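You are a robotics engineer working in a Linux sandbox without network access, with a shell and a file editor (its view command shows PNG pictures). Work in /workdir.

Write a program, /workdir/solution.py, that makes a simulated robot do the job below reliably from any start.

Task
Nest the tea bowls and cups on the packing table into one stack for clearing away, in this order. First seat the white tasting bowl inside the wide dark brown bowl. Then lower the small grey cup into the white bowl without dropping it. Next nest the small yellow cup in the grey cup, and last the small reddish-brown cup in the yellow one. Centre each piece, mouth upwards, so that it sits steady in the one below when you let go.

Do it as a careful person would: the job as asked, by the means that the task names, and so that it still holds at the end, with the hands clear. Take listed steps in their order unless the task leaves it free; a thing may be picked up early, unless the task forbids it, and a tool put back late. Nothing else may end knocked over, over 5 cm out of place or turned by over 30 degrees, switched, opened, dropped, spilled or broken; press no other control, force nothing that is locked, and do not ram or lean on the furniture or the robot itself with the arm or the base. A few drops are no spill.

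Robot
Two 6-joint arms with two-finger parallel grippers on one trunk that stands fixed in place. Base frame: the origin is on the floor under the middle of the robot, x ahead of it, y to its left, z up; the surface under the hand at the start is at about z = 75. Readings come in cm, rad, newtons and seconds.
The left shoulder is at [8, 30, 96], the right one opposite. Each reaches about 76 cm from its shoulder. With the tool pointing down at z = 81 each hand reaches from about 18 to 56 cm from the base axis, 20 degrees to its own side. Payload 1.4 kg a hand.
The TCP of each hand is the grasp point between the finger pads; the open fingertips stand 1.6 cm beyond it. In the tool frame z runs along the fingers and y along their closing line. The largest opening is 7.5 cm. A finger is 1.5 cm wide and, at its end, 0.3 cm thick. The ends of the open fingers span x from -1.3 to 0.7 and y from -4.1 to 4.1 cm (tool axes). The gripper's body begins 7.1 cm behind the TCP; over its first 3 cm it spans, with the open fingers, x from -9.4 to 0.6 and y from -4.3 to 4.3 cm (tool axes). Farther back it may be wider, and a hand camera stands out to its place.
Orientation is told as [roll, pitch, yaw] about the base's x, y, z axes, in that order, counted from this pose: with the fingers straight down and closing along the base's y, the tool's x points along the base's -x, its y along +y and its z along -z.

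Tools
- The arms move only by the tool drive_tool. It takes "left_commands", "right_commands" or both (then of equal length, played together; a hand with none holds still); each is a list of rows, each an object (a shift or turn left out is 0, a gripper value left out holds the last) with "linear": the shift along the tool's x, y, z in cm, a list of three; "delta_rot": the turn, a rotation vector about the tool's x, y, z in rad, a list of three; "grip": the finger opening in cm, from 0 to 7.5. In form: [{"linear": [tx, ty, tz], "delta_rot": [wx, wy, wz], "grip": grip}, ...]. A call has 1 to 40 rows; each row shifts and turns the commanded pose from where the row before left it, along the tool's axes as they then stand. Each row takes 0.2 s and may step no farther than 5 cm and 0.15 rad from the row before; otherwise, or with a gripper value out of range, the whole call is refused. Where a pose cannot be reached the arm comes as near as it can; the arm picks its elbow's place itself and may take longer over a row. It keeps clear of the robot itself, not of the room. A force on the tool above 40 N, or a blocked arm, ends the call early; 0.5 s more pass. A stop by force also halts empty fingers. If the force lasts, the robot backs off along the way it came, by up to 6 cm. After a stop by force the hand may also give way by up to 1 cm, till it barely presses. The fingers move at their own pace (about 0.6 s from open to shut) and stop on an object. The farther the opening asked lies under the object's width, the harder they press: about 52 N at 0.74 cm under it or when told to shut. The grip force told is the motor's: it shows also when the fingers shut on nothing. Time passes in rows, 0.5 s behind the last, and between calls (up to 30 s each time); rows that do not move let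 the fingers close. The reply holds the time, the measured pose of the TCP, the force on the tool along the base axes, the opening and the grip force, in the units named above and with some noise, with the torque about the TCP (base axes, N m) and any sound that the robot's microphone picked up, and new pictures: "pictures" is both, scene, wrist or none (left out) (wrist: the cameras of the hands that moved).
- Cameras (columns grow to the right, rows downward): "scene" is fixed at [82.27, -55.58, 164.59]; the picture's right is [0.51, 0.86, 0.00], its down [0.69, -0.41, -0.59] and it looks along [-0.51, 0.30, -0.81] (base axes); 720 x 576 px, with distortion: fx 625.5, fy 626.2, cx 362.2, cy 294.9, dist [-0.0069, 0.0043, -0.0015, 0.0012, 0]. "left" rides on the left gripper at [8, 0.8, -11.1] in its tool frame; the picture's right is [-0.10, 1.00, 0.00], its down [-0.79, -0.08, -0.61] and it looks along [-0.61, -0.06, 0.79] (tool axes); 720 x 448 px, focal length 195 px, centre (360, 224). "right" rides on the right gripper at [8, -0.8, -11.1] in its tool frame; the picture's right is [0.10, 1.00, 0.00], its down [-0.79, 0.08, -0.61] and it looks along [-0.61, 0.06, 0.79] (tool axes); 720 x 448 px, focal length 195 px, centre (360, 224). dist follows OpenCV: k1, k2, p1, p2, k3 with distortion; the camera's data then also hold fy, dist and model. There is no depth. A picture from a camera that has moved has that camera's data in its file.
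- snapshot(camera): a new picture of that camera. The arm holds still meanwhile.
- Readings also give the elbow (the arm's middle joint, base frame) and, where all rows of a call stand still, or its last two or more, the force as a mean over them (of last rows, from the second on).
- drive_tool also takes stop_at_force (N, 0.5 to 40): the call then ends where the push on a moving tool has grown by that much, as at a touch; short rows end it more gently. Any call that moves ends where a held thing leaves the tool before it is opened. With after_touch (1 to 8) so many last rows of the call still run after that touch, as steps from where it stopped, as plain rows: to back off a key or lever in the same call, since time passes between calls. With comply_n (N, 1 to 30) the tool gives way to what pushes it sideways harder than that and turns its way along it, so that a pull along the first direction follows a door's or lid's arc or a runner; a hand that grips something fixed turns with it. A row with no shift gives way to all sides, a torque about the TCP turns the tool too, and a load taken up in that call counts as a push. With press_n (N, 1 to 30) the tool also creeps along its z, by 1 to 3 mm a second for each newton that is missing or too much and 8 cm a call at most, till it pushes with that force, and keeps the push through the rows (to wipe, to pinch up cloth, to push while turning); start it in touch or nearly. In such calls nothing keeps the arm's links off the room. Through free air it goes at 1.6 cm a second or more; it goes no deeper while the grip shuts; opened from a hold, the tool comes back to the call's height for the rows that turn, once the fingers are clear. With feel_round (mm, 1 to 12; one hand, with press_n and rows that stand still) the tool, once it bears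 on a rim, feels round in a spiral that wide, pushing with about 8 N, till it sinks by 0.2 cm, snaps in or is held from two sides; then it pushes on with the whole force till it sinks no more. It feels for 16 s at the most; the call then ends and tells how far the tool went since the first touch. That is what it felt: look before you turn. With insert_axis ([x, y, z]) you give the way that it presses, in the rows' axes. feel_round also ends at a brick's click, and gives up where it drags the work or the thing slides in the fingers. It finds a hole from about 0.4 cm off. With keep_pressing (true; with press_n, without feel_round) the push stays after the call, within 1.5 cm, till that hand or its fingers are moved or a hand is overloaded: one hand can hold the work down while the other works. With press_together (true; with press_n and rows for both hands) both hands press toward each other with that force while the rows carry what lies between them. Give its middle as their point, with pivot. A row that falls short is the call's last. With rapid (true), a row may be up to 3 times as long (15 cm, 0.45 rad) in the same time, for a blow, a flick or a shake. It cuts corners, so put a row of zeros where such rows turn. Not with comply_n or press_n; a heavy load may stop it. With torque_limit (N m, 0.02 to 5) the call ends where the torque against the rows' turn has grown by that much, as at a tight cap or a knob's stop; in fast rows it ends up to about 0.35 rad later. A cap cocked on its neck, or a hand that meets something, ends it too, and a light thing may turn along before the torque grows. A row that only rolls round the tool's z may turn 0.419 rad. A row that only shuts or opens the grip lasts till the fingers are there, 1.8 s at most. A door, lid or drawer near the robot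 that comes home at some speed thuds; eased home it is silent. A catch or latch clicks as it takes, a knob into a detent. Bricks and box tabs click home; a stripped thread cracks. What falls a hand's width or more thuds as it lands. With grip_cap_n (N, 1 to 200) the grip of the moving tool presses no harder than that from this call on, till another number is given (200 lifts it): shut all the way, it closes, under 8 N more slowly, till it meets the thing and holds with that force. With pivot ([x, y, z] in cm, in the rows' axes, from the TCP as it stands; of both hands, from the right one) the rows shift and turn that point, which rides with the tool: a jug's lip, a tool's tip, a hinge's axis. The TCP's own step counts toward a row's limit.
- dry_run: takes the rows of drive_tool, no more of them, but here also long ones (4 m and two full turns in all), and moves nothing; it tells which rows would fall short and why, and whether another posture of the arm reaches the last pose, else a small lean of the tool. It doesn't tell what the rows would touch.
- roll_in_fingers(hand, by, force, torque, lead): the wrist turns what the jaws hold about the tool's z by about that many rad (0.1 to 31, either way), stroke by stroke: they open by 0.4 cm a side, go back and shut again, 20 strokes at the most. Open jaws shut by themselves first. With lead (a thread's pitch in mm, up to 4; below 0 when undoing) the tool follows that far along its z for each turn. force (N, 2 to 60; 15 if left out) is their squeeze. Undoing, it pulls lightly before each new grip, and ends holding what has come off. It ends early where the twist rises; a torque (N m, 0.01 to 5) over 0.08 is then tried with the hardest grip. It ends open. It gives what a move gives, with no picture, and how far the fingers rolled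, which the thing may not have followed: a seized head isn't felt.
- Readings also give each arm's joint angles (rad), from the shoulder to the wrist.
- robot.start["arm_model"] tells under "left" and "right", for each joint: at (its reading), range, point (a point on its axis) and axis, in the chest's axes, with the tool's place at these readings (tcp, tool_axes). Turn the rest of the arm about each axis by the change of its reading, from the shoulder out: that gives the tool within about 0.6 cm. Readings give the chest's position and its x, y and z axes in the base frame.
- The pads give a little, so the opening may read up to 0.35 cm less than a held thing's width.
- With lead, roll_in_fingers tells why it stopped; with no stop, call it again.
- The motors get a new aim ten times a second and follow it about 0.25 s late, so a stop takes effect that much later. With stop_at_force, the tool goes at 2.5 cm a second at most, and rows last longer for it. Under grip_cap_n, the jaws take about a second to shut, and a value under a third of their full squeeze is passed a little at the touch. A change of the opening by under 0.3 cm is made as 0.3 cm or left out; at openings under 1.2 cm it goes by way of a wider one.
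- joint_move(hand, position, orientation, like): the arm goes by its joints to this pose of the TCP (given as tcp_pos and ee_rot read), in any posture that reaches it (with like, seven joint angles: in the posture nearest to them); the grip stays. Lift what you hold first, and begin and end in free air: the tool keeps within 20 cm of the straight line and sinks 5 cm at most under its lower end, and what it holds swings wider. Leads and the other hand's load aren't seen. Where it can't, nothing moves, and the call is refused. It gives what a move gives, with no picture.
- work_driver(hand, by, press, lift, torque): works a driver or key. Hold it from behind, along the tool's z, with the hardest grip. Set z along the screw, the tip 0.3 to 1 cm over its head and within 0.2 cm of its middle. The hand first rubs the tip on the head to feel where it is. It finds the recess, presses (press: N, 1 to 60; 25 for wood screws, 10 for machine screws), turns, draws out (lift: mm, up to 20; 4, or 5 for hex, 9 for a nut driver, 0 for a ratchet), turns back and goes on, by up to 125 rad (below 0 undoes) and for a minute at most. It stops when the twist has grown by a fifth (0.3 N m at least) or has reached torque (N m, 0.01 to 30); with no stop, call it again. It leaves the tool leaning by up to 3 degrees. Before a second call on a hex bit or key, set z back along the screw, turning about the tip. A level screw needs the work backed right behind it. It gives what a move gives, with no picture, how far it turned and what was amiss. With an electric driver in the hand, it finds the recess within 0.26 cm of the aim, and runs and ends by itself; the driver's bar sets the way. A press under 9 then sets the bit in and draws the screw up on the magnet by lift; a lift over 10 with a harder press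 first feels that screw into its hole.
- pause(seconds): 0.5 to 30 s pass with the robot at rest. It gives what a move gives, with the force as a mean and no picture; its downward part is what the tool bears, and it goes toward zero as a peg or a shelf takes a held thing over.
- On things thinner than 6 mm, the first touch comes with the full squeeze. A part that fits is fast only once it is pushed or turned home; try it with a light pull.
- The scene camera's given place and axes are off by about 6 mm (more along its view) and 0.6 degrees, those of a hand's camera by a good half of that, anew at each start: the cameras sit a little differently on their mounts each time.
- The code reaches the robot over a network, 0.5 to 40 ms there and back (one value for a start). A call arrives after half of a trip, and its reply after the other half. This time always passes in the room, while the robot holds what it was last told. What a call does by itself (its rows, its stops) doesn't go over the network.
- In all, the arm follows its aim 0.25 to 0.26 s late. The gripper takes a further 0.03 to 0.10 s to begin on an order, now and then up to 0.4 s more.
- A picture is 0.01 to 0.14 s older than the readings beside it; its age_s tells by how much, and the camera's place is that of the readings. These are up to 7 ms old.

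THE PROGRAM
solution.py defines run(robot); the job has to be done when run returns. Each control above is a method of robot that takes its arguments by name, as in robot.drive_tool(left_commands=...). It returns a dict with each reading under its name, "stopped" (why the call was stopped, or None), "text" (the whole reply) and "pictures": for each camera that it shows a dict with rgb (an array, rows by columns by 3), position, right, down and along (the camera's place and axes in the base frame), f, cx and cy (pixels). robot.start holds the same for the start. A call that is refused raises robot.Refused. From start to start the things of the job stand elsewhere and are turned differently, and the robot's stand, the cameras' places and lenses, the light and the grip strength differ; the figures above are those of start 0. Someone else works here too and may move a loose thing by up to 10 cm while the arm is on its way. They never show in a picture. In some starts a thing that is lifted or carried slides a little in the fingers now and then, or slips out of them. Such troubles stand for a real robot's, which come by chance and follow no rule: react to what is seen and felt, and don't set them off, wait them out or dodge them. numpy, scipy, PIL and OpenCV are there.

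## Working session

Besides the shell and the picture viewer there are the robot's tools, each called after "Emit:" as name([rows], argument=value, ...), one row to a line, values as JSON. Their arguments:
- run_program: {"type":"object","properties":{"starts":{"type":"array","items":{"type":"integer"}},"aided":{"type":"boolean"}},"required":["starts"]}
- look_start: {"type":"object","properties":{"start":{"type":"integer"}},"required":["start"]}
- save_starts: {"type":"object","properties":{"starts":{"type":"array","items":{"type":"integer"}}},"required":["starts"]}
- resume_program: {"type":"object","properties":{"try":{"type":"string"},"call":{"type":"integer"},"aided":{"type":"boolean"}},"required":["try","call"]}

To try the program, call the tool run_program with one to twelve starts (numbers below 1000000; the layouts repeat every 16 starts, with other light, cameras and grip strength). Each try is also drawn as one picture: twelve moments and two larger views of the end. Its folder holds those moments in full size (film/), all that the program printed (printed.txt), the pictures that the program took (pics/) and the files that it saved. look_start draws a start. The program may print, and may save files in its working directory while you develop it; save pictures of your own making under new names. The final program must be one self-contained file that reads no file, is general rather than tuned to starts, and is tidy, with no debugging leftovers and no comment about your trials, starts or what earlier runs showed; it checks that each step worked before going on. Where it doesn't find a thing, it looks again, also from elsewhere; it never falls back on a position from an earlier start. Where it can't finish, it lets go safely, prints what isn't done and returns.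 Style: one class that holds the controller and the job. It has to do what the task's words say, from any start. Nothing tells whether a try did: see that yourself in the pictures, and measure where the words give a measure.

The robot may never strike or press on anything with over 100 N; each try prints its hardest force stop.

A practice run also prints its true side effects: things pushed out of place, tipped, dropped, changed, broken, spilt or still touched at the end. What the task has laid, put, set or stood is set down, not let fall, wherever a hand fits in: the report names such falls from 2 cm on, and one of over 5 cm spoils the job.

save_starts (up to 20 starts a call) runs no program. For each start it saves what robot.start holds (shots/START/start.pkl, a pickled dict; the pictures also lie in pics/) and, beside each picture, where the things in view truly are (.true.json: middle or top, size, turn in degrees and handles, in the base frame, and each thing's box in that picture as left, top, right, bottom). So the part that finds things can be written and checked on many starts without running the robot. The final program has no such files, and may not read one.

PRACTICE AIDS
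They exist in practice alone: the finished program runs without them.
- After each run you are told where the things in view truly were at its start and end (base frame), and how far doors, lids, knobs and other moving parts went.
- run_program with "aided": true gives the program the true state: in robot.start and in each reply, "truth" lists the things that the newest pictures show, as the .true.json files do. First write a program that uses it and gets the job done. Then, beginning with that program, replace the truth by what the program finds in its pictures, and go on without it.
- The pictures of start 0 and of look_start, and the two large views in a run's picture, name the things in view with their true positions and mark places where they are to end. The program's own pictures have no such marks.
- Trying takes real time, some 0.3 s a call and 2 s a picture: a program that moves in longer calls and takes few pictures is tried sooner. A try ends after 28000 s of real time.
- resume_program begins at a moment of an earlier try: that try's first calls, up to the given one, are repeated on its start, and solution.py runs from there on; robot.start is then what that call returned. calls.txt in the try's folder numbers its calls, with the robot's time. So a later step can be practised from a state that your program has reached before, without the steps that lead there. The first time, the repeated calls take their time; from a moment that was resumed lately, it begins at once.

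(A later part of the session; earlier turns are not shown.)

Emit:
run_program(starts=[0,8], aided=true)

```text
start 0: the program ran to its end; ended at 149 s after 94 calls; force stops 0; side effects: none; picture: runs/008_start0/film.png
truly, at the start (base frame, cm): tasting bowl middle [38.2, -11.9, 77.3], turned 15.0 degrees; slop bowl middle [42.4, -41.3, 78.1], turned -4.0 degrees; tea cup middle [58.8, -20.6, 76.7], turned 90.0 degrees; tea cup middle [45.8, -53.9, 76.7], turned -80.0 degrees; tea cup middle [55.1, -41.9, 76.7], turned -103.0 degrees; display turntable plug middle [37.0, 49.0, 85.0], turned 90.0 degrees; display turntable cord middle [40.6, 44.7, 76.6]; rubber stamp middle [42.0, -65.0, 78.9], turned 90.0 degrees; turntable plate middle [53.5, 37.0, 79.0], turned to -0.0 degrees (shut 0.0, open 360.0); tea cloth middle [41.9, 11.3, 75.1], its own corners [[48.0, -0.9, 75.1], [51.4, 20.6, 75.1], [36.4, 23.2, 75.1], [33.0, 1.8, 75.2]], 100% lying open; display turntable middle [54.8, 37.0, 76.7], turned 90.0 degrees; old order slip middle [56.0, -57.5, 75.0], its own corners [[59.6, -64.6, 75.0], [61.4, -51.7, 75.0], [52.4, -50.4, 75.0], [50.6, -63.3, 75.0]], 100% lying open; tea jar middle [56.7, -31.3, 78.3], turned 90.0 degrees; ink pad lid middle [40.1, -77.0, 75.3], turned to 180.0 degrees (shut 0.0, open 180.0); cork stopper middle [64.1, -33.3, 81.6], turned 90.0 degrees; ink pad middle [47.6, -77.0, 75.7], turned 90.0 degrees
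truly, at the end (base frame, cm): tasting bowl middle [42.5, -41.4, 77.9], turned -33.0 degrees; slop bowl middle [42.4, -41.3, 78.1], turned -4.0 degrees; tea cup middle [42.4, -41.5, 77.8], turned 64.0 degrees; tea cup middle [42.4, -41.5, 79.8], turned -67.0 degrees; tea cup middle [42.3, -41.6, 81.9], turned -107.0 degrees; display turntable plug middle [37.0, 49.0, 85.0], turned 90.0 degrees; teapot lid middle [52.4, -17.0, 81.0], turned 122.0 degrees; tea jar middle [56.7, -31.3, 78.3], turned 90.0 degrees; display turntable cord middle [40.6, 44.7, 76.6]; teapot middle [51.9, -17.7, 77.8], turned 51.0 degrees; turntable plate middle [53.5, 37.0, 79.0], turned to -0.0 degrees (shut 0.0, open 360.0); tea cloth middle [41.9, 11.3, 75.1], its own corners [[48.0, -0.9, 75.1], [51.4, 20.6, 75.1], [36.4, 23.2, 75.1], [33.0, 1.8, 75.2]], 100% lying open; cork stopper middle [64.1, -33.3, 81.6], turned 90.0 degrees; display turntable middle [54.8, 37.0, 76.7], turned 90.0 degrees; tea caddy middle [64.1, -33.3, 78.2], turned 90.0 degrees; clay teapot lid middle [66.9, -26.3, 80.7], turned 90.0 degrees
truly, parts that move: turntable plate turns from 0 (shut) to 360 (open) degrees: -0 at the start, -0 to -0 on the way, -0 at the end; ink pad lid turns from 0 (shut) to 180 (open) degrees: 180 at the start, 180 to 180 on the way, 180 at the end; dial turns from 0 (shut) to 355 (open) degrees: 0 at the start, 0 to 0 on the way, 0 at the end
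-1.5] op=3.77
PLACE ('red', 'yellow')
  t=130.8 pt=[ 54.81 -41.83  86.99] lag=[-0.15 -0.03 -0.71] lean=16 F=[ 7.5 -0.8  0.6] op=3.77
  t=133.4 pt=[ 42.45 -41.77  87.35] lag=[-0.04  0.1  -0.35] lean=16 F=[ 5.4 -1.   0. ] op=3.77
   TRUE [('tasti', [42.5, -41.4, 77.9], 0), ('slop ', [42.4, -41.3, 78.1], 0), ('tea c', [42.4, -41.5, 77.8], 0), ('tea c', [42.4, -41.5, 79.8], 3), ('tea c', [42.3, -41.4, 85.9], 1)]
   #27 see red [ 42.59 -41.79  87.35] d=[-0.03  0.02  0.01] n=[1.5 0.3] q=0.85 seen=0.47 tool=[-0.32  0.01  0.58] sag=[1.1 2.2]
   #28 see yellow [ 42.47 -41.87  81.32] d=[-0.02  0.   -0.07] n=[-3.7  0.4] q=0.85 seen=0.68 sag=[1.1 2.2]
  t=135.0 pt=[ 42.54 -41.93  85.91] lag=[ 0.02  0.04 -0.14] lean=18 F=[3.2 0.7 0.5] op=3.77
      err [ 0.06 -0.06  0.21]
   TRUE [('tasti', [42.5, -41.4, 77.9], 0), ('slop ', [42.4, -41.3, 78.1], 0), ('tea c', [42.4, -41.5, 77.8], 0), ('tea c', [42.4, -41.5, 79.8], 3), ('tea c', [42.3, -41.6, 84.5], 1)]
   #29 see red [ 42.54 -41.91  85.89] d=[-0.05  0.02  0.  ] n=[-0.2  0.4] q=0.84 seen=0.49 tool=[-0.31  0.02  0.58] sag=[1.1 2.2]
   #30 see yellow [ 42.46 -41.86  81.34] d=[-0.01  0.01  0.02] n=[-3.6  0.4] q=0.78 seen=0.62 sag=[1.1 2.2]
  t=136.9 pt=[ 42.45 -41.85  84.37] lag=[0.   0.05 0.36] lean=18 F=[-0.3  0.7  1.1] op=3.77
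      err [-0.01  0.    0.5 ]
  t=137.8 pt=[ 42.47 -41.89  84.17] lag=[0.02 0.01 0.46] lean=18 F=[0.9 0.1 0.9] op=3.77
  t=138.8 pt=[ 42.46 -41.9   83.89] lag=[ 0.01 -0.    0.48] lean=18 F=[-0.4  0.4  0.5] op=3.77
  t=139.7 pt=[ 42.44 -41.92  83.5 ] lag=[-0.01 -0.02  0.39] lean=18 F=[-3.8  1.4  1. ] op=3.77
  t=140.7 pt=[ 42.47 -41.92  83.38] lag=[ 0.02 -0.02  0.57] lean=18 F=[0.1 0.6 0.8] op=3.77
  t=141.6 pt=[ 42.5  -41.94  83.26] lag=[ 0.05 -0.04  0.75] lean=18 F=[-1.   0.7  2.8] op=3.77
  t=142.8 grip 2.2 -> 2.18 pt=[ 42.47 -41.9   81.82]
  t=144.5 pt=[ 42.17 -41.78  83.73] lag=[-0.32  0.13 -0.71] lean=17 F=[ 0.9  0.3 -3. ] op=2.18
  t=145.8 pt=[ 41.86 -41.77  85.15] lag=[-0.29 -0.02 -0.65] lean=16 F=[-0.8 -0.2 -2.4] op=2.18
   TRUE [('tasti', [42.5, -41.4, 77.9], 0), ('slop ', [42.4, -41.3, 78.1], 0), ('tea c', [42.4, -41.5, 77.8], 0), ('tea c', [42.4, -41.5, 79.8], 3), ('tea c', [42.3, -41.6, 81.9], 2)]
   #31 see red [ 42.28 -41.73  83.51] d=[-0.22  0.21  0.25] n=[-1.6  0.5] q=0.84 seen=0.81 sag=[1.1 2.2]
reddish-brown cup in yellow cup: 0.2 cm off centre, +0.2 cm above its seat, tilted 2 degrees
  t=148.6 pt=[ 34.89 -32.15  95.98] lag=[-0.1  -0.16 -0.32] lean=16 F=[-0.7 -0.2 -2.2] op=2.18

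start 8: the program ran to its end; ended at 180 s after 117 calls; force stops 0; side effects: none; picture: runs/008_start8/film.png
truly, at the start (base frame, cm): tasting bowl middle [43.4, -6.6, 77.3], turned 170.0 degrees; slop bowl middle [47.7, -37.1, 78.1], turned -87.0 degrees; tea cup middle [63.8, -20.6, 76.7], turned 90.0 degrees; tea cup middle [43.8, -50.5, 76.7], turned -140.0 degrees; tea cup middle [61.3, -44.9, 76.7], turned -176.0 degrees; display turntable plug middle [42.0, 49.0, 85.0], turned 90.0 degrees; display turntable cord middle [45.6, 44.8, 76.6]; tea cloth middle [46.9, 11.4, 75.1], its own corners [[53.0, -0.8, 75.1], [56.4, 20.6, 75.1], [41.4, 23.2, 75.1], [38.0, 1.8, 75.2]], 100% lying open; turntable plate middle [58.5, 37.0, 79.0], turned to -0.0 degrees (shut 0.0, open 360.0); display turntable middle [59.8, 37.0, 76.7], turned 90.0 degrees; teapot lid middle [57.5, -17.0, 81.0], turned 122.0 degrees; teapot middle [56.9, -17.7, 77.8], turned 52.0 degrees; tea jar middle [61.7, -31.3, 78.3], turned 90.0 degrees; rubber stamp middle [47.0, -65.0, 78.9], turned 90.0 degrees
truly, at the end (base frame, cm): tasting bowl middle [47.8, -37.1, 77.9], turned 128.0 degrees; slop bowl middle [47.7, -37.1, 78.1], turned -87.0 degrees; tea cup middle [48.0, -37.2, 77.8], turned 69.0 degrees; tea cup middle [48.0, -37.2, 79.7], turned -111.0 degrees; tea cup middle [48.0, -37.2, 81.6], turned -171.0 degrees; display turntable plug middle [42.0, 49.0, 85.0], turned 90.0 degrees; display turntable cord middle [45.6, 44.8, 76.6]; teapot lid middle [57.4, -17.0, 81.0], turned 121.0 degrees; tea jar middle [61.7, -31.3, 78.3], turned 90.0 degrees; teapot middle [56.8, -17.7, 77.8], turned 50.0 degrees; tea cloth middle [46.9, 11.4, 75.1],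 its own corners [[53.0, -0.8, 75.1], [56.4, 20.6, 75.1], [41.4, 23.2, 75.1], [38.0, 1.8, 75.2]], 100% lying open; turntable plate middle [58.5, 37.0, 79.0], turned to -0.0 degrees (shut 0.0, open 360.0); display turntable middle [59.8, 37.0, 76.7], turned 90.0 degrees; cork stopper middle [69.1, -33.3, 81.6], turned 90.0 degrees; tea caddy middle [69.1, -33.3, 78.2], turned 90.0 degrees; rubber stamp middle [47.0, -65.0, 78.9], turned 90.0 degrees
truly, parts that move: turntable plate turns from 0 (shut) to 360 (open) degrees: -0 at the start, -0 to -0 on the way, -0 at the end; ink pad lid turns from 0 (shut) to 180 (open) degrees: 180 at the start, 180 to 180 on the way, 180 at the end; dial turns from 0 (shut) to 355 (open) degrees: 0 at the start, 0 to 0 on the way, 0 at the end

PLACE ('red', 'yellow')
  t=163.2 pt=[ 47.97 -37.6   87.03] lag=[-0.14 -0.14 -0.66] lean=18 F=[-1.5  0.1 -1.9] op=3.67
   TRUE [('tasti', [47.8, -37.1, 77.9], 0), ('slop ', [47.7, -37.1, 78.1], 0), ('tea c', [47.9, -37.2, 77.8], 0), ('tea c', [48.0, -37.2, 79.8], 4), ('tea c', [47.6, -37.6, 85.7], 0)]
   #33 see red [ 47.87 -37.66  87.1 ] d=[-0.    0.01  0.09] n=[ 1.2 -0. ] q=0.71 seen=0.45 tool=[-0.41  0.01  0.49] sag=[0.4 1.7]
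   #34 see yellow [ 48.14 -37.28  81.22] d=[ 0.03  0.18 -0.04] n=[-4.9 -0.5] q=0.67 seen=0.67 sag=[0.4 1.7]
  t=164.9 pt=[ 48.25 -37.37  86.26] lag=[-0.02 -0.24  0.  ] lean=19 F=[ 2.1 -0.5  0.1] op=3.67
      err [ 0.12 -0.1   0.66]
   TRUE [('tasti', [47.8, -37.1, 77.9], 0), ('slop ', [47.7, -37.1, 78.1], 0), ('tea c', [47.9, -37.2, 77.8], 0), ('tea c', [48.0, -37.2, 79.8], 4), ('tea c', [48.0, -37.4, 84.8], 2)]
   #35 see red [ 48.21 -37.38  86.24] d=[-0.02  0.01 -0.  ] n=[-0.4  0.2] q=0.68 seen=0.46 tool=[-0.41  0.01  0.49] sag=[0.4 1.7]
   #36 see yellow [ 48.14 -37.25  81.22] d=[0.   0.02 0.01] n=[-4.8 -0.4] q=0.67 seen=0.66 sag=[0.4 1.7]
  t=167.0 pt=[ 48.3  -37.32  84.24] lag=[ 0.13 -0.3   0.48] lean=20 F=[ 0.1 -0.2  1. ] op=3.67
      err [ 0.16 -0.07  0.48]
  t=167.9 pt=[ 48.26 -37.29  83.87] lag=[ 0.09 -0.27  0.42] lean=19 F=[-4.7  0.5  1.2] op=3.67
  t=168.9 pt=[ 48.34 -37.3   83.57] lag=[ 0.17 -0.28  0.41] lean=20 F=[ 0.5 -1.1  1.3] op=3.67
  t=169.8 pt=[ 48.32 -37.28  83.37] lag=[ 0.15 -0.26  0.51] lean=20 F=[ 0.  -0.9  1.2] op=3.67
  t=170.8 pt=[ 48.26 -37.24  83.01] lag=[ 0.09 -0.22  0.46] lean=19 F=[ 0.5 -0.9  3.2] op=3.67
  t=171.7 pt=[ 48.29 -37.24  83.  ] lag=[ 0.12 -0.22  0.75] lean=19 F=[-0.1  0.1  3.3] op=3.67
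  t=172.6 pt=[ 48.32 -37.32  82.97] lag=[ 0.15 -0.3   1.01] lean=20 F=[-2.2  0.3  5.7] op=3.7
  t=173.6 grip 2.2 -> 2.18 pt=[ 48.39 -37.28  81.25]
  t=175.3 pt=[ 48.07 -37.23  83.03] lag=[-0.11 -0.2  -0.75] lean=18 F=[ 0.1  0.1 -2.9] op=2.18
  t=176.9 pt=[ 48.04 -37.24  85.17] lag=[-0.02 -0.01 -0.63] lean=17 F=[-5.5  1.1 -2.3] op=2.18
   TRUE [('tasti', [47.8, -37.1, 77.9], 0), ('slop ', [47.7, -37.1, 78.1], 0), ('tea c', [48.0, -37.2, 77.8], 0), ('tea c', [48.0, -37.2, 79.7], 1), ('tea c', [48.0, -37.2, 81.6], 1)]
   #37 see red [ 48.14 -37.33  83.25] d=[-0.18 -0.    0.29] n=[-1.4 -0.1] q=0.76 seen=0.83 sag=[0.4 1.7]
reddish-brown cup in yellow cup: 0.1 cm off centre, +0.1 cm above its seat, tilted 1 degrees
  t=179.9 pt=[ 35.51 -32.19  96.15] lag=[ 0.49 -0.2  -0.16] lean=17 F=[ 5.6 -1.8  2.4] op=2.18
```

View /workdir/runs/008_start8/film.png

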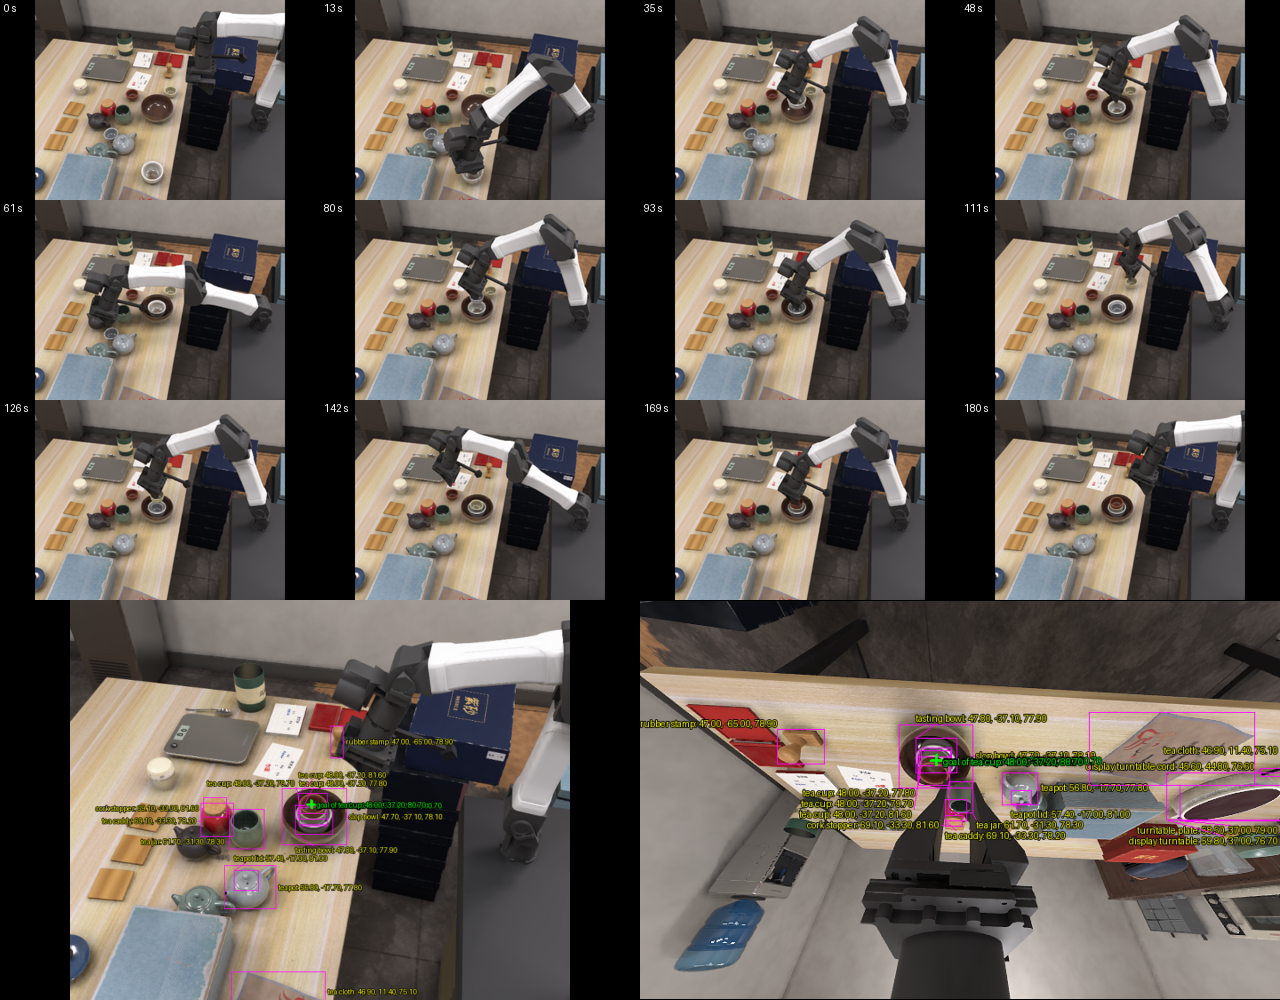

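```bash
cd /workdir; sed -e "s/('tasti', /W/; s/('slop ', /B/; s/('tea c', /c/g" runs/008_start8/printed.txt | head -170
```

```text
   #-1 see brown [ 46.93 -34.97  80.87] d= n=[-0.2  0.3] q=0.75 seen=1.00 sag=[0. 0.]
   #-1 see white [43.01 -5.33 79.07] d= n=[ 0.2 -2. ] q=0.89 seen=1.00 sag=[0. 0.]
   #-1 see grey [ 63.07 -19.24  77.95] d= n=[ 0.7 -1.2] q=0.94 seen=1.00 sag=[0. 0.]
   #-1 see yellow [ 43.01 -48.06  77.97] d= n=[ 1.1 -4.5] q=0.57 seen=1.00 sag=[0. 0.]
   #-1 see red [ 60.31 -42.94  77.95] d= n=[ 0.6 -1.4] q=0.94 seen=1.00 sag=[0. 0.]
  t=6.4 pt=[ 34.75 -19.74  92.58] lag=[-0.04 -0.1   0.27] lean=17 F=[ 0.  -0.6  1.1] op=7.5
   TRUE [W[43.4, -6.6, 77.3], 0), B[47.7, -37.1, 78.1], 0), c[63.8, -20.6, 76.7], 0), c[43.8, -50.5, 76.7], 0), c[61.3, -44.9, 76.7], 0)]
  t=9.2 pt=[43.17 -5.41 86.05] lag=[ 0.15 -0.08  0.24] lean=17 F=[-3.  -2.6 -0.9] op=7.5
   TRUE [W[43.4, -6.6, 77.3], 0), B[47.7, -37.1, 78.1], 0), c[63.8, -20.6, 76.7], 0), c[43.8, -50.5, 76.7], 0), c[61.3, -44.9, 76.7], 0)]
mount [ 0.32 -0.06 -0.07] None
PICK ('white',)
  t=10.3 pt=[43.24 -5.4  86.07] lag=[ 0.22 -0.07  0.26] lean=17 F=[-0.7  1.   0.7] op=3.81
   TRUE [W[43.4, -6.6, 77.3], 0), B[47.7, -37.1, 78.1], 0), c[63.8, -20.6, 76.7], 0), c[43.8, -50.5, 76.7], 0), c[61.3, -44.9, 76.7], 0)]
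   #0 see white [43.62 -5.93 79.2 ] d=[ 0.61 -0.59 -0.2 ] n=[-1.2 -1.3] q=0.88 seen=1.00 sag=[0. 0.]
  t=12.8 pt=[43.43 -5.88 81.01] lag=[0.21 0.17 0.58] lean=17 F=[3.5 2.8 1.2] op=3.81
      err [-0.01  0.24  0.32]
   TRUE [W[43.4, -6.6, 77.3], 0), B[47.7, -37.1, 78.1], 0), c[63.8, -20.6, 76.7], 0), c[43.8, -50.5, 76.7], 0), c[61.3, -44.9, 76.7], 0)]
   #1 see white [43.51 -6.29 79.21] d=[ 0.07 -0.17  0.02] n=[ 0. -0.] q=0.75 seen=0.87 sag=[-0.4  1.8]
  t=15.0 pt=[43.55 -6.32 77.96] lag=[0.24 0.14 0.63] lean=17 F=[0.6 0.9 2.6] op=3.81
      err [ 0.04 -0.03  0.05]
  t=20.5 grip 7.0 -> 5.46 pt=[43.56 -6.35 77.93]
  t=23.5 pt=[43.04 -6.52 87.62] lag=[-0.47 -0.22 -1.36] lean=15 F=[-3.7 -2.7 -4.1] op=5.49
PLACE ('white', 'brown')
  t=24.6 pt=[42.94 -6.61 88.08] lag=[-0.09 -0.09 -0.91] lean=16 F=[ 5.2  1.8 -0.8] op=5.49
  t=28.8 pt=[ 46.65 -34.91  88.8 ] lag=[-0.29  0.06 -0.19] lean=17 F=[-8.5  2.3 -2.8] op=5.49
   TRUE [W[46.4, -34.7, 87.0], 1), B[47.7, -37.1, 78.1], 0), c[63.8, -20.6, 76.7], 0), c[43.8, -50.5, 76.7], 0), c[61.3, -44.9, 76.7], 0)]
   #2 see white [ 46.63 -34.95  88.84] d=[0.03 0.05 0.06] n=[ 0.4 -0.8] q=0.59 seen=0.58 tool=[-0.47  0.05  0.33] sag=[-0.4  1.7]
   #3 see brown [ 47.83 -37.42  80.93] d=[ 0.89 -2.45 -0.07] n=[0.1 0. ] q=0.65 seen=0.57 sag=[-0.4  1.7]
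  t=30.9 pt=[ 47.6  -37.24  88.73] lag=[-0.23  0.18 -0.26] lean=17 F=[-2.7  1.  -1.6] op=5.49
PLACE ('white', 'brown')
  t=31.6 pt=[ 47.6  -37.24  88.72] lag=[-0.23  0.18 -0.27] lean=17 F=[-3.5  0.9 -1.2] op=5.49
   TRUE [W[47.3, -37.0, 86.8], 1), B[47.7, -37.1, 78.1], 0), c[63.8, -20.6, 76.7], 0), c[43.8, -50.5, 76.7], 0), c[61.3, -44.9, 76.7], 0)]
   #4 see white [ 47.53 -37.29  88.72] d=[-0.05  0.03  0.01] n=[1.6 0.7] q=0.74 seen=0.57 tool=[-0.4 -0.   0.3] sag=[-0.4  1.7]
   #5 see brown [ 47.84 -37.48  80.93] d=[ 0.   -0.06 -0.  ] n=[0.  0.1] q=0.69 seen=0.61 sag=[-0.4  1.7]
  t=33.5 pt=[ 47.83 -37.6   86.72] lag=[-0.25  0.05 -0.08] lean=18 F=[ 1.7  0.4 -0.2] op=5.49
      err [-0.02 -0.14  0.2 ]
   TRUE [W[47.7, -37.3, 84.8], 1), B[47.7, -37.1, 78.1], 0), c[63.8, -20.6, 76.7], 0), c[43.8, -50.5, 76.7], 0), c[61.3, -44.9, 76.7], 0)]
   #6 see white [ 47.83 -37.61  86.69] d=[-0.04  0.03 -0.02] n=[-0.1  0.1] q=0.66 seen=0.58 tool=[-0.42  0.02  0.33] sag=[-0.3  1.7]
   #7 see brown [ 47.88 -37.41  80.95] d=[0.04 0.05 0.02] n=[0.1 0.1] q=0.67 seen=0.60 sag=[-0.3  1.7]
  t=35.3 pt=[ 48.11 -37.54  84.86] lag=[-0.02 -0.08  0.23] lean=18 F=[ 0.  -0.2  0.9] op=5.49
      err [ 0.22 -0.13  0.31]
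   TRUE [W[47.9, -37.3, 83.0], 1), B[47.7, -37.1, 78.1], 0), c[63.8, -20.6, 76.7], 0), c[43.8, -50.5, 76.7], 0), c[61.3, -44.9, 76.7], 0)]
   #8 see white [ 48.07 -37.59  84.81] d=[-0.06 -0.01 -0.02] n=[0.3 0.6] q=0.68 seen=0.58 tool=[-0.4  -0.03  0.34] sag=[-0.2  1.6]
   #9 see brown [ 47.94 -37.32  80.93] d=[ 0.06  0.08 -0.02] n=[0.1 0.1] q=0.66 seen=0.59 sag=[-0.2  1.6]
  t=38.0 pt=[ 47.81 -37.36  80.84] lag=[-0.17 -0.13  0.24] lean=19 F=[-5.3  2.2  0.9] op=5.49
      err [-0.14 -0.05  0.01]
  t=38.9 pt=[ 47.88 -37.42  80.61] lag=[-0.1  -0.19  0.31] lean=19 F=[1.  0.9 0.2] op=5.49
  t=39.9 pt=[ 47.95 -37.36  80.26] lag=[-0.03 -0.13  0.26] lean=19 F=[-0.1 -1.2  1.6] op=5.49
  t=40.8 pt=[ 47.94 -37.39  80.02] lag=[-0.04 -0.16  0.32] lean=19 F=[0.  0.2 0.6] op=5.49
  t=41.8 pt=[ 47.95 -37.38  79.86] lag=[-0.03 -0.15  0.46] lean=19 F=[ 1.3 -0.7  1.8] op=5.49
  t=42.7 pt=[ 47.95 -37.39  79.84] lag=[-0.03 -0.16  0.74] lean=19 F=[0.4 0.1 4.1] op=5.49
  t=43.8 grip 3.8 -> 3.81 pt=[ 48.16 -37.38  78.22]
  t=45.6 pt=[ 47.8  -37.31  80.04] lag=[-0.24 -0.11 -0.75] lean=18 F=[ 2.3 -0.8 -2.8] op=3.81
  t=47.5 pt=[ 47.7  -37.31  85.02] lag=[-0.08 -0.   -0.78] lean=16 F=[ 1.3 -0.5 -1.3] op=3.81
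   TRUE [W[47.8, -37.1, 77.9], 0), B[47.7, -37.1, 78.1], 0), c[63.8, -20.6, 76.7], 0), c[43.8, -50.5, 76.7], 0), c[61.3, -44.9, 76.7], 0)]
   #10 see white [ 47.96 -37.29  80.03] d=[0.01 0.1  0.19] n=[-0.4  0.1] q=0.92 seen=1.00 sag=[-0.1  1.6]
white bowl in brown bowl: 0.0 cm off centre, -0.2 cm above its seat, tilted 0 degrees
PICK ('grey',)
  t=51.0 pt=[ 63.48 -19.53  86.37] lag=[ 0.38 -0.29  0.56] lean=25 F=[-8.6 -2.5 -1. ] op=2.21
   TRUE [W[47.8, -37.1, 77.9], 0), B[47.7, -37.1, 78.1], 0), c[63.8, -20.6, 76.7], 0), c[43.8, -50.5, 76.7], 0), c[61.3, -44.9, 76.7], 0)]
   #11 see grey [ 64.01 -20.31  78.29] d=[ 0.95 -1.07  0.11] n=[-0.  -0.1] q=0.70 seen=1.00 sag=[-0.1  1.6]
  t=53.8 pt=[ 63.83 -19.85  79.85] lag=[0.22 0.18 0.7 ] lean=22 F=[2.1 0.4 0.8] op=2.21
      err [-0.17  0.48  0.14]
   TRUE [W[47.8, -37.1, 77.9], 0), B[47.7, -37.1, 78.1], 0), c[63.8, -20.6, 76.7], 0), c[43.8, -50.5, 76.7], 0), c[61.3, -44.9, 76.7], 0)]
   #12 see grey [ 64.23 -20.66  78.26] d=[ 0.22 -0.33 -0.04] n=[-0.1  0.1] q=0.65 seen=0.83 sag=[-0.1  1.6]
  t=56.0 pt=[ 63.96 -20.74  76.14] lag=[-0.02  0.09 -0.27] lean=21 F=[9.8 2.2 0.5] op=2.18
      err [-0.26 -0.09 -0.98]
  t=57.4 pt=[ 64.5  -20.7   77.71] lag=[0.25 0.04 0.31] lean=23 F=[ 1.2  0.1 -0.2] op=2.21
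      err [ 0.28 -0.05  0.59]
  t=58.6 pt=[ 63.89 -20.7   76.23] lag=[-0.07 -0.01 -0.58] lean=21 F=[ 9.7  1.2 -0.9] op=2.21
      err [-0.33 -0.05 -0.89]
PICK ('grey',)
  t=61.4 pt=[ 63.77 -20.65  84.77] lag=[-0.1   0.05 -1.02] lean=24 F=[-0.2 -0.4 -1.5] op=2.21
  t=62.4 pt=[ 64.34 -20.68  86.01] lag=[ 0.12 -0.03  0.21] lean=25 F=[0.9 0.9 1. ] op=2.21
   TRUE [W[47.8, -37.1, 77.9], 0), B[47.7, -37.1, 78.1], 0), c[63.7, -20.7, 76.7], 0), c[43.8, -50.5, 76.7], 0), c[61.3, -44.9, 76.7], 0)]
   #13 see grey [ 64.14 -20.67  78.34] d=[-0.09 -0.02  0.09] n=[-0.1 -0.1] q=0.71 seen=1.00 sag=[0.  1.7]
  t=65.1 pt=[ 64.31 -20.69  80.34] lag=[ 0.28 -0.05  0.78] lean=23 F=[6.7 2.2 2. ] op=2.21
      err [ 0.19 -0.01  0.58]
   TRUE [W[47.8, -37.1, 77.9], 0), B[47.7, -37.1, 78.1], 0), c[63.7, -20.7, 76.7], 0), c[43.8, -50.5, 76.7], 0), c[61.3, -44.9, 76.7], 0)]
   #14 see grey [ 63.99 -20.69  78.13] d=[-0.13 -0.01 -0.21] n=[0. 0.] q=0.67 seen=0.87 sag=[-0.1  1.8]
  t=67.3 pt=[ 64.13 -20.69  77.05] lag=[ 0.42 -0.04  0.82] lean=21 F=[-2.8  1.7  0.4] op=2.21
      err [0.14 0.   0.05]
  t=72.9 grip 5.2 -> 3.53 pt=[ 64.16 -20.68  77.  ]
  t=76.0 pt=[ 64.08 -20.74  87.62] lag=[ 0.09 -0.05 -0.08] lean=26 F=[-9.2  0.5 -0.8] op=3.56
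PLACE ('grey', 'white')
  t=79.5 pt=[ 47.93 -37.13  87.1 ] lag=[-0.02  0.16 -0.6 ] lean=20 F=[ 5.5  0.  -0.3] op=3.61
   TRUE [W[47.8, -37.1, 77.9], 0), B[47.7, -37.1, 78.1], 0), c[47.7, -36.8, 85.7], 1), c[43.8, -50.5, 76.7], 0), c[61.3, -44.9, 76.7], 0)]
   #15 NONE grey [ 48.1  -37.14  87.08] (0.12, 0.4, 0.08) [(0.8, 0.42, 0.43), (0.77, 0.39, 0.43), (0.8, 0.42, 0.43), (0.8, 0.42, 0.43)]
   #16 see white [ 47.92 -37.39  80.05] d=[-0.04 -0.11  0.02] n=[-0.5 -0. ] q=0.87 seen=0.77 sag=[-0.1  1.8]
  t=81.6 pt=[ 48.16 -37.48  85.55] lag=[0.21 0.08 0.52] lean=22 F=[0.5 1.5 2.5] op=3.61
      err [ 0.23 -0.09  1.13]
   TRUE [W[47.8, -37.1, 77.9], 0), B[47.7, -37.1, 78.1], 0), c[48.0, -37.2, 84.2], 2), c[43.8, -50.5, 76.7], 0), c[61.3, -44.9, 76.7], 0)]
   #17 NONE grey [ 48.29 -37.54  85.51] (0.12, 0.4, 0.08) [(0.85, 0.42, 0.44), (0.82, 0.4, 0.44), (0.85, 0.42, 0.44), (0.82, 0.4, 0.44)]
   #18 see white [ 47.91 -37.4   80.  ] d=[-0.01 -0.01 -0.04] n=[-0.6  0. ] q=0.79 seen=0.73 sag=[-0.1  1.8]
  t=83.7 pt=[ 47.86 -37.44  82.16] lag=[0.15 0.04 0.3 ] lean=21 F=[ 1.1 -0.5  0.8] op=3.64
      err [-0.05 -0.03 -0.22]
   TRUE [W[47.8, -37.1, 77.9], 0), B[47.7, -37.1, 78.1], 0), c[47.7, -37.2, 80.8], 1), c[43.8, -50.5, 76.7], 0), c[61.3, -44.9, 76.7], 0)]
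   #19 see grey [ 48.   -37.43  82.21] d=[-0.02  0.05  0.08] n=[-1.5 -0.2] q=0.60 seen=0.43 tool=[-0.46  0.05  0.45] sag=[-0.1  1.8]
   #20 see white [ 48.   -37.4   79.97] d=[ 0.09  0.01 -0.04] n=[-0.6  0.2] q=0.68 seen=0.63 sag=[-0.1  1.8]
  t=85.9 pt=[ 47.8  -37.37  79.71] lag=[-0.04  0.07  0.11] lean=19 F=[-3.3  0.4 -0.1] op=3.64
      err [-0.2   0.03 -0.18]
  t=86.8 pt=[ 47.84 -37.39  79.49] lag=[0.   0.05 0.19] lean=19 F=[-4.9  0.3  1.6] op=3.64
  t=87.7 pt=[ 47.92 -37.4   79.25] lag=[0.08 0.04 0.25] lean=19 F=[-3.  -0.3  0.7] op=3.64
  t=88.7 pt=[ 47.95 -37.39  79.22] lag=[0.11 0.05 0.52] lean=19 F=[-4.8  0.3  3.7] op=3.67
  t=89.6 pt=[ 48.15 -37.44  79.21] lag=[0.3 0.  0.8] lean=20 F=[-2.5 -0.2  3.7] op=3.67
  t=90.8 grip 2.2 -> 2.24 pt=[ 48.16 -37.5   77.99]
  t=92.5 pt=[ 47.68 -37.35  79.43] lag=[-0.12  0.13 -0.75] lean=18 F=[ 1.9 -1.3 -3. ] op=2.24
  t=94.7 pt=[ 47.53 -37.34  84.94] lag=[-0.14  0.01 -0.86] lean=16 F=[-0.7 -0.3 -2.7] op=2.24
   TRUE [W[47.8, -37.1, 77.9], 0), B[47.7, -37.1, 78.1], 0), c[47.8, -37.3, 77.8], 0), c[43.8, -50.5, 76.7], 0), c[61.3, -44.9, 76.7], 0)]
   #21 see grey [ 47.98 -37.47  79.21] d=[-0.16 -0.04 -0.  ] n=[-0.3 -0.4] q=0.85 seen=1.00 sag=[-0.1  1.8]
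grey cup in white bowl: 0.1 cm off centre, -0.1 cm above its seat, tilted 0 degrees
PICK ('yellow',)
  t=95.8 pt=[ 47.58 -37.39  85.15] lag=[ 0.06 -0.05 -0.65] lean=17 F=[ 3.  -0.2 -0.4] op=2.24
  t=98.2 pt=[ 43.17 -47.99  85.36] lag=[ 0.17  0.07 -0.44] lean=16 F=[-0.7  2.2 -0.6] op=2.24
   TRUE [W[47.8, -37.1, 77.9], 0), B[47.7, -37.1, 78.1], 0), c[47.8, -37.3, 77.8], 0), c[43.8, -50.5, 76.7], 0), c[61.3, -44.9, 76.7], 0)]
   #22 see yellow [ 43.88 -51.07  78.03] d=[ 0.87 -3.01 -0.15] n=[-0.2  0. ] q=0.80 seen=1.00 sag=[-0.1  1.8]
  t=100.7 pt=[ 44.06 -50.97  86.03] lag=[0.19 0.1  0.22] lean=18 F=[-3.8  2.5 -1.4] op=2.24
  t=102.8 pt=[ 44.11 -51.17  79.95] lag=[ 0.43 -0.01  0.72] lean=17 F=[0.7 0.8 2.3] op=2.24
      err [ 0.25 -0.11  0.5 ]
   TRUE [W[47.8, -37.1, 77.9], 0), B[47.7, -37.1, 78.1], 0), c[47.8, -37.3, 77.8], 0), c[44.3, -56.8, 76.7], 0), c[61.3, -44.9, 76.7], 0)]
   #23 NONE yellow [ 43.85 -51.07  78.03] (1.0, 0.2, 0.012) [(0.06, -0.05, 0.84), (0.14, 0.03, 0.87), (0.11, -0.0, 0.83), (0.11, 0.0, 0.83)]
PICK ('yellow',)
  t=105.4 pt=[ 44.11 -51.01  84.91] lag=[ 0.02  0.14 -0.89] lean=16 F=[ 1.1  0.6 -1.7] op=2.24
  t=106.4 pt=[ 44.18 -51.08  85.3 ] lag=[ 0.34 -0.02 -0.5 ] lean=17 F=[ 3.8 -2.8 -1.1] op=2.24
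   TRUE [W[47.8, -37.1, 77.9], 0), B[47.7, -37.1, 78.1], 0), c[47.8, -37.3, 77.8], 0), c[44.3, -56.8, 76.7], 0), c[61.3, -44.9, 76.7], 0)]
   #24 see yellow [ 44.17 -57.35  78.21] d=[ 0.32 -6.28  0.18] n=[0.2 0.2] q=0.88 seen=1.00 sag=[-0.1  2. ]
  t=109.1 pt=[ 44.45 -57.16  86.2 ] lag=[0.23 0.16 0.39] lean=18 F=[-3.9  3.5  0. ] op=2.24
  t=111.3 pt=[ 44.51 -57.6   79.98] lag=[ 0.53 -0.11  0.77] lean=17 F=[-0.3  0.6  1.8] op=2.24
      err [ 0.31 -0.28  0.38]
   TRUE [W[47.8, -37.1, 77.9], 0), B[47.7, -37.1, 78.1], 0), c[47.8, -37.3, 77.8], 0), c[44.3, -56.8, 76.7], 0), c[61.3, -44.9, 76.7], 0)]
   #25 see yellow [ 44.21 -57.45  78.31] d=[ 0.01 -0.13  0.13] n=[-0.   0.1] q=0.73 seen=0.84 sag=[0.1 1.9]
  t=113.2 pt=[ 44.19 -57.45  77.12] lag=[ 0.52 -0.13  0.71] lean=17 F=[-0.7  1.5  2.4] op=2.24
      err [-0.02 -0.01 -0.06]
  t=118.8 grip 5.2 -> 3.61 pt=[ 44.19 -57.44  77.09]
  t=121.5 pt=[ 44.14 -57.26  86.51] lag=[-0.06  0.17 -1.18] lean=15 F=[ 0.1 -0.3 -2.6] op=3.61
PLACE ('yellow', 'grey')
  t=122.5 pt=[ 44.29 -57.23  86.94] lag=[ 0.16  0.03 -0.75] lean=15 F=[ 6.  -3.3  0.1] op=3.64
  t=125.8 pt=[ 48.   -37.59  87.2 ] lag=[ 0.02 -0.12 -0.49] lean=16 F=[ 1.8 -1.3 -1.2] op=3.67
   TRUE [W[47.8, -37.1, 77.9], 0), B[47.7, -37.1, 78.1], 0), c[47.8, -37.3, 77.8], 0), c[47.8, -37.5, 85.7], 1), c[61.3, -44.9, 76.7], 0)]
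   #26 see yellow [ 47.93 -37.61  87.14] d=[-0.04  0.01 -0.03] n=[ 2.3 -0.4] q=0.77 seen=0.47 tool=[-0.35 -0.    0.45] sag=[0.2 2. ]
   #27 see grey [ 47.98 -37.3   79.19] d=[ 0.    0.18 -0.02] n=[-0.7 -0.6] q=0.74 seen=0.76 sag=[0.2 2. ]
  t=128.0 pt=[ 48.1  -37.36  84.3 ] lag=[ 0.13 -0.18  0.23] lean=19 F=[ 5.1 -1.6  1.8] op=3.67
      err [ 0.12 -0.07  0.73]
   TRUE [W[47.8, -37.1, 77.9], 0), B[47.7, -37.1, 78.1], 0), c[47.8, -37.3, 77.8], 0), c[48.0, -37.2, 82.8], 3), c[61.3, -44.9, 76.7], 0)]
   #28 see yellow [ 48.08 -37.37  84.24] d=[-0.05 -0.   -0.03] n=[-0.7  0.1] q=0.76 seen=0.46 tool=[-0.36 -0.    0.49] sag=[0.2 2. ]
   #29 see grey [ 47.95 -37.3   79.15] d=[-0.03 -0.   -0.04] n=[-0.8 -0.3] q=0.53 seen=0.67 sag=[0.2 2. ]
  t=130.1 pt=[ 48.01 -37.28  81.95] lag=[ 0.18 -0.16  0.5 ] lean=19 F=[ 0.4 -1.1  1.4] op=3.7
      err [0.06 0.02 0.27]
  t=131.1 pt=[ 48.05 -37.27  81.65] lag=[ 0.22 -0.15  0.5 ] lean=19 F=[0.1 0.1 1.6] op=3.7
  t=132.0 pt=[ 48.08 -37.29  81.33] lag=[ 0.25 -0.17  0.48] lean=19 F=[ 0.1 -1.   1.3] op=3.7
  t=132.9 pt=[ 48.1  -37.3   81.19] lag=[ 0.27 -0.18  0.64] lean=19 F=[-0.2 -0.8  2. ] op=3.7
  t=133.9 pt=[ 48.21 -37.31  81.16] lag=[ 0.38 -0.19  0.91] lean=19 F=[-0.2 -1.6  3.9] op=3.7
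  t=135.0 grip 2.2 -> 2.21 pt=[ 48.26 -37.33  79.61]
  t=136.8 pt=[ 47.72 -37.26  81.32] lag=[-0.14 -0.14 -0.77] lean=17 F=[ 0.7  0.1 -2.1] op=2.21
  t=138.5 pt=[ 47.58 -37.35  85.  ] lag=[-0.12 -0.1  -0.8 ] lean=16 F=[-3.7  0.3 -1.9] op=2.21
   TRUE [W[47.8, -37.1, 77.9], 0), B[47.7, -37.1, 78.1], 0), c[47.9, -37.2, 77.8], 0), c[48.0, -37.2, 79.8], 4), c[61.3, -44.9, 76.7], 0)]
   #30 see yellow [ 48.11 -37.46  81.26] d=[-0.11 -0.15  0.09] n=[-4.8 -0.6] q=0.75 seen=0.89 sag=[0.2 2. ]
yellow cup in grey cup: 0.2 cm off centre, +0.2 cm above its seat, tilted 5 degrees
PICK ('red',)
  t=139.7 pt=[ 47.59 -37.36  85.17] lag=[ 0.03 -0.01 -0.63] lean=16 F=[-0.7  0.5 -1.9] op=2.21
  t=142.2 pt=[ 60.6  -42.87  86.4 ] lag=[0.27 0.07 0.59] lean=19 F=[-11.4   2.5  -1.6] op=2.21
   TRUE [W[47.8, -37.1, 77.9], 0), B[47.7, -37.1, 78.1], 0), c[47.9, -37.2, 77.8], 0), c[48.0, -37.2, 79.8], 4), c[61.3, -44.9, 76.7], 0)]
   #31 see red [ 61.5  -45.17  78.07] d=[ 1.18 -2.23 -0.11] n=[0.1 0.1] q=0.90 seen=1.00 sag=[0.2 2. ]
  t=144.4 pt=[ 61.66 -45.03  85.63] lag=[ 0.15  0.12 -0.16] lean=23 F=[-8.7  2.3 -1.2] op=2.21
  t=146.6 pt=[ 61.58 -45.08  80.15] lag=[0.2  0.2  0.48] lean=20 F=[-5.9  1.3  1.4] op=2.21
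      err [0.07 0.08 0.65]
   TRUE [W[47.8, -37.1, 77.9], 0), B[47.7, -37.1, 78.1], 0), c[47.9, -37.2, 77.8], 0), c[48.0, -37.2, 79.8], 4), c[61.3, -44.9, 76.7], 0)]
   #32 see red [ 61.59 -45.29  78.14] d=[ 0.08 -0.14  0.07] n=[0.2 0.1] q=0.84 seen=0.83 sag=[0.3 1.9]
  t=148.8 pt=[ 61.9  -45.48  77.37] lag=[0.47 0.01 0.83] lean=19 F=[-9.8  2.9  1. ] op=2.21
      err [ 0.29 -0.19  0.35]
```

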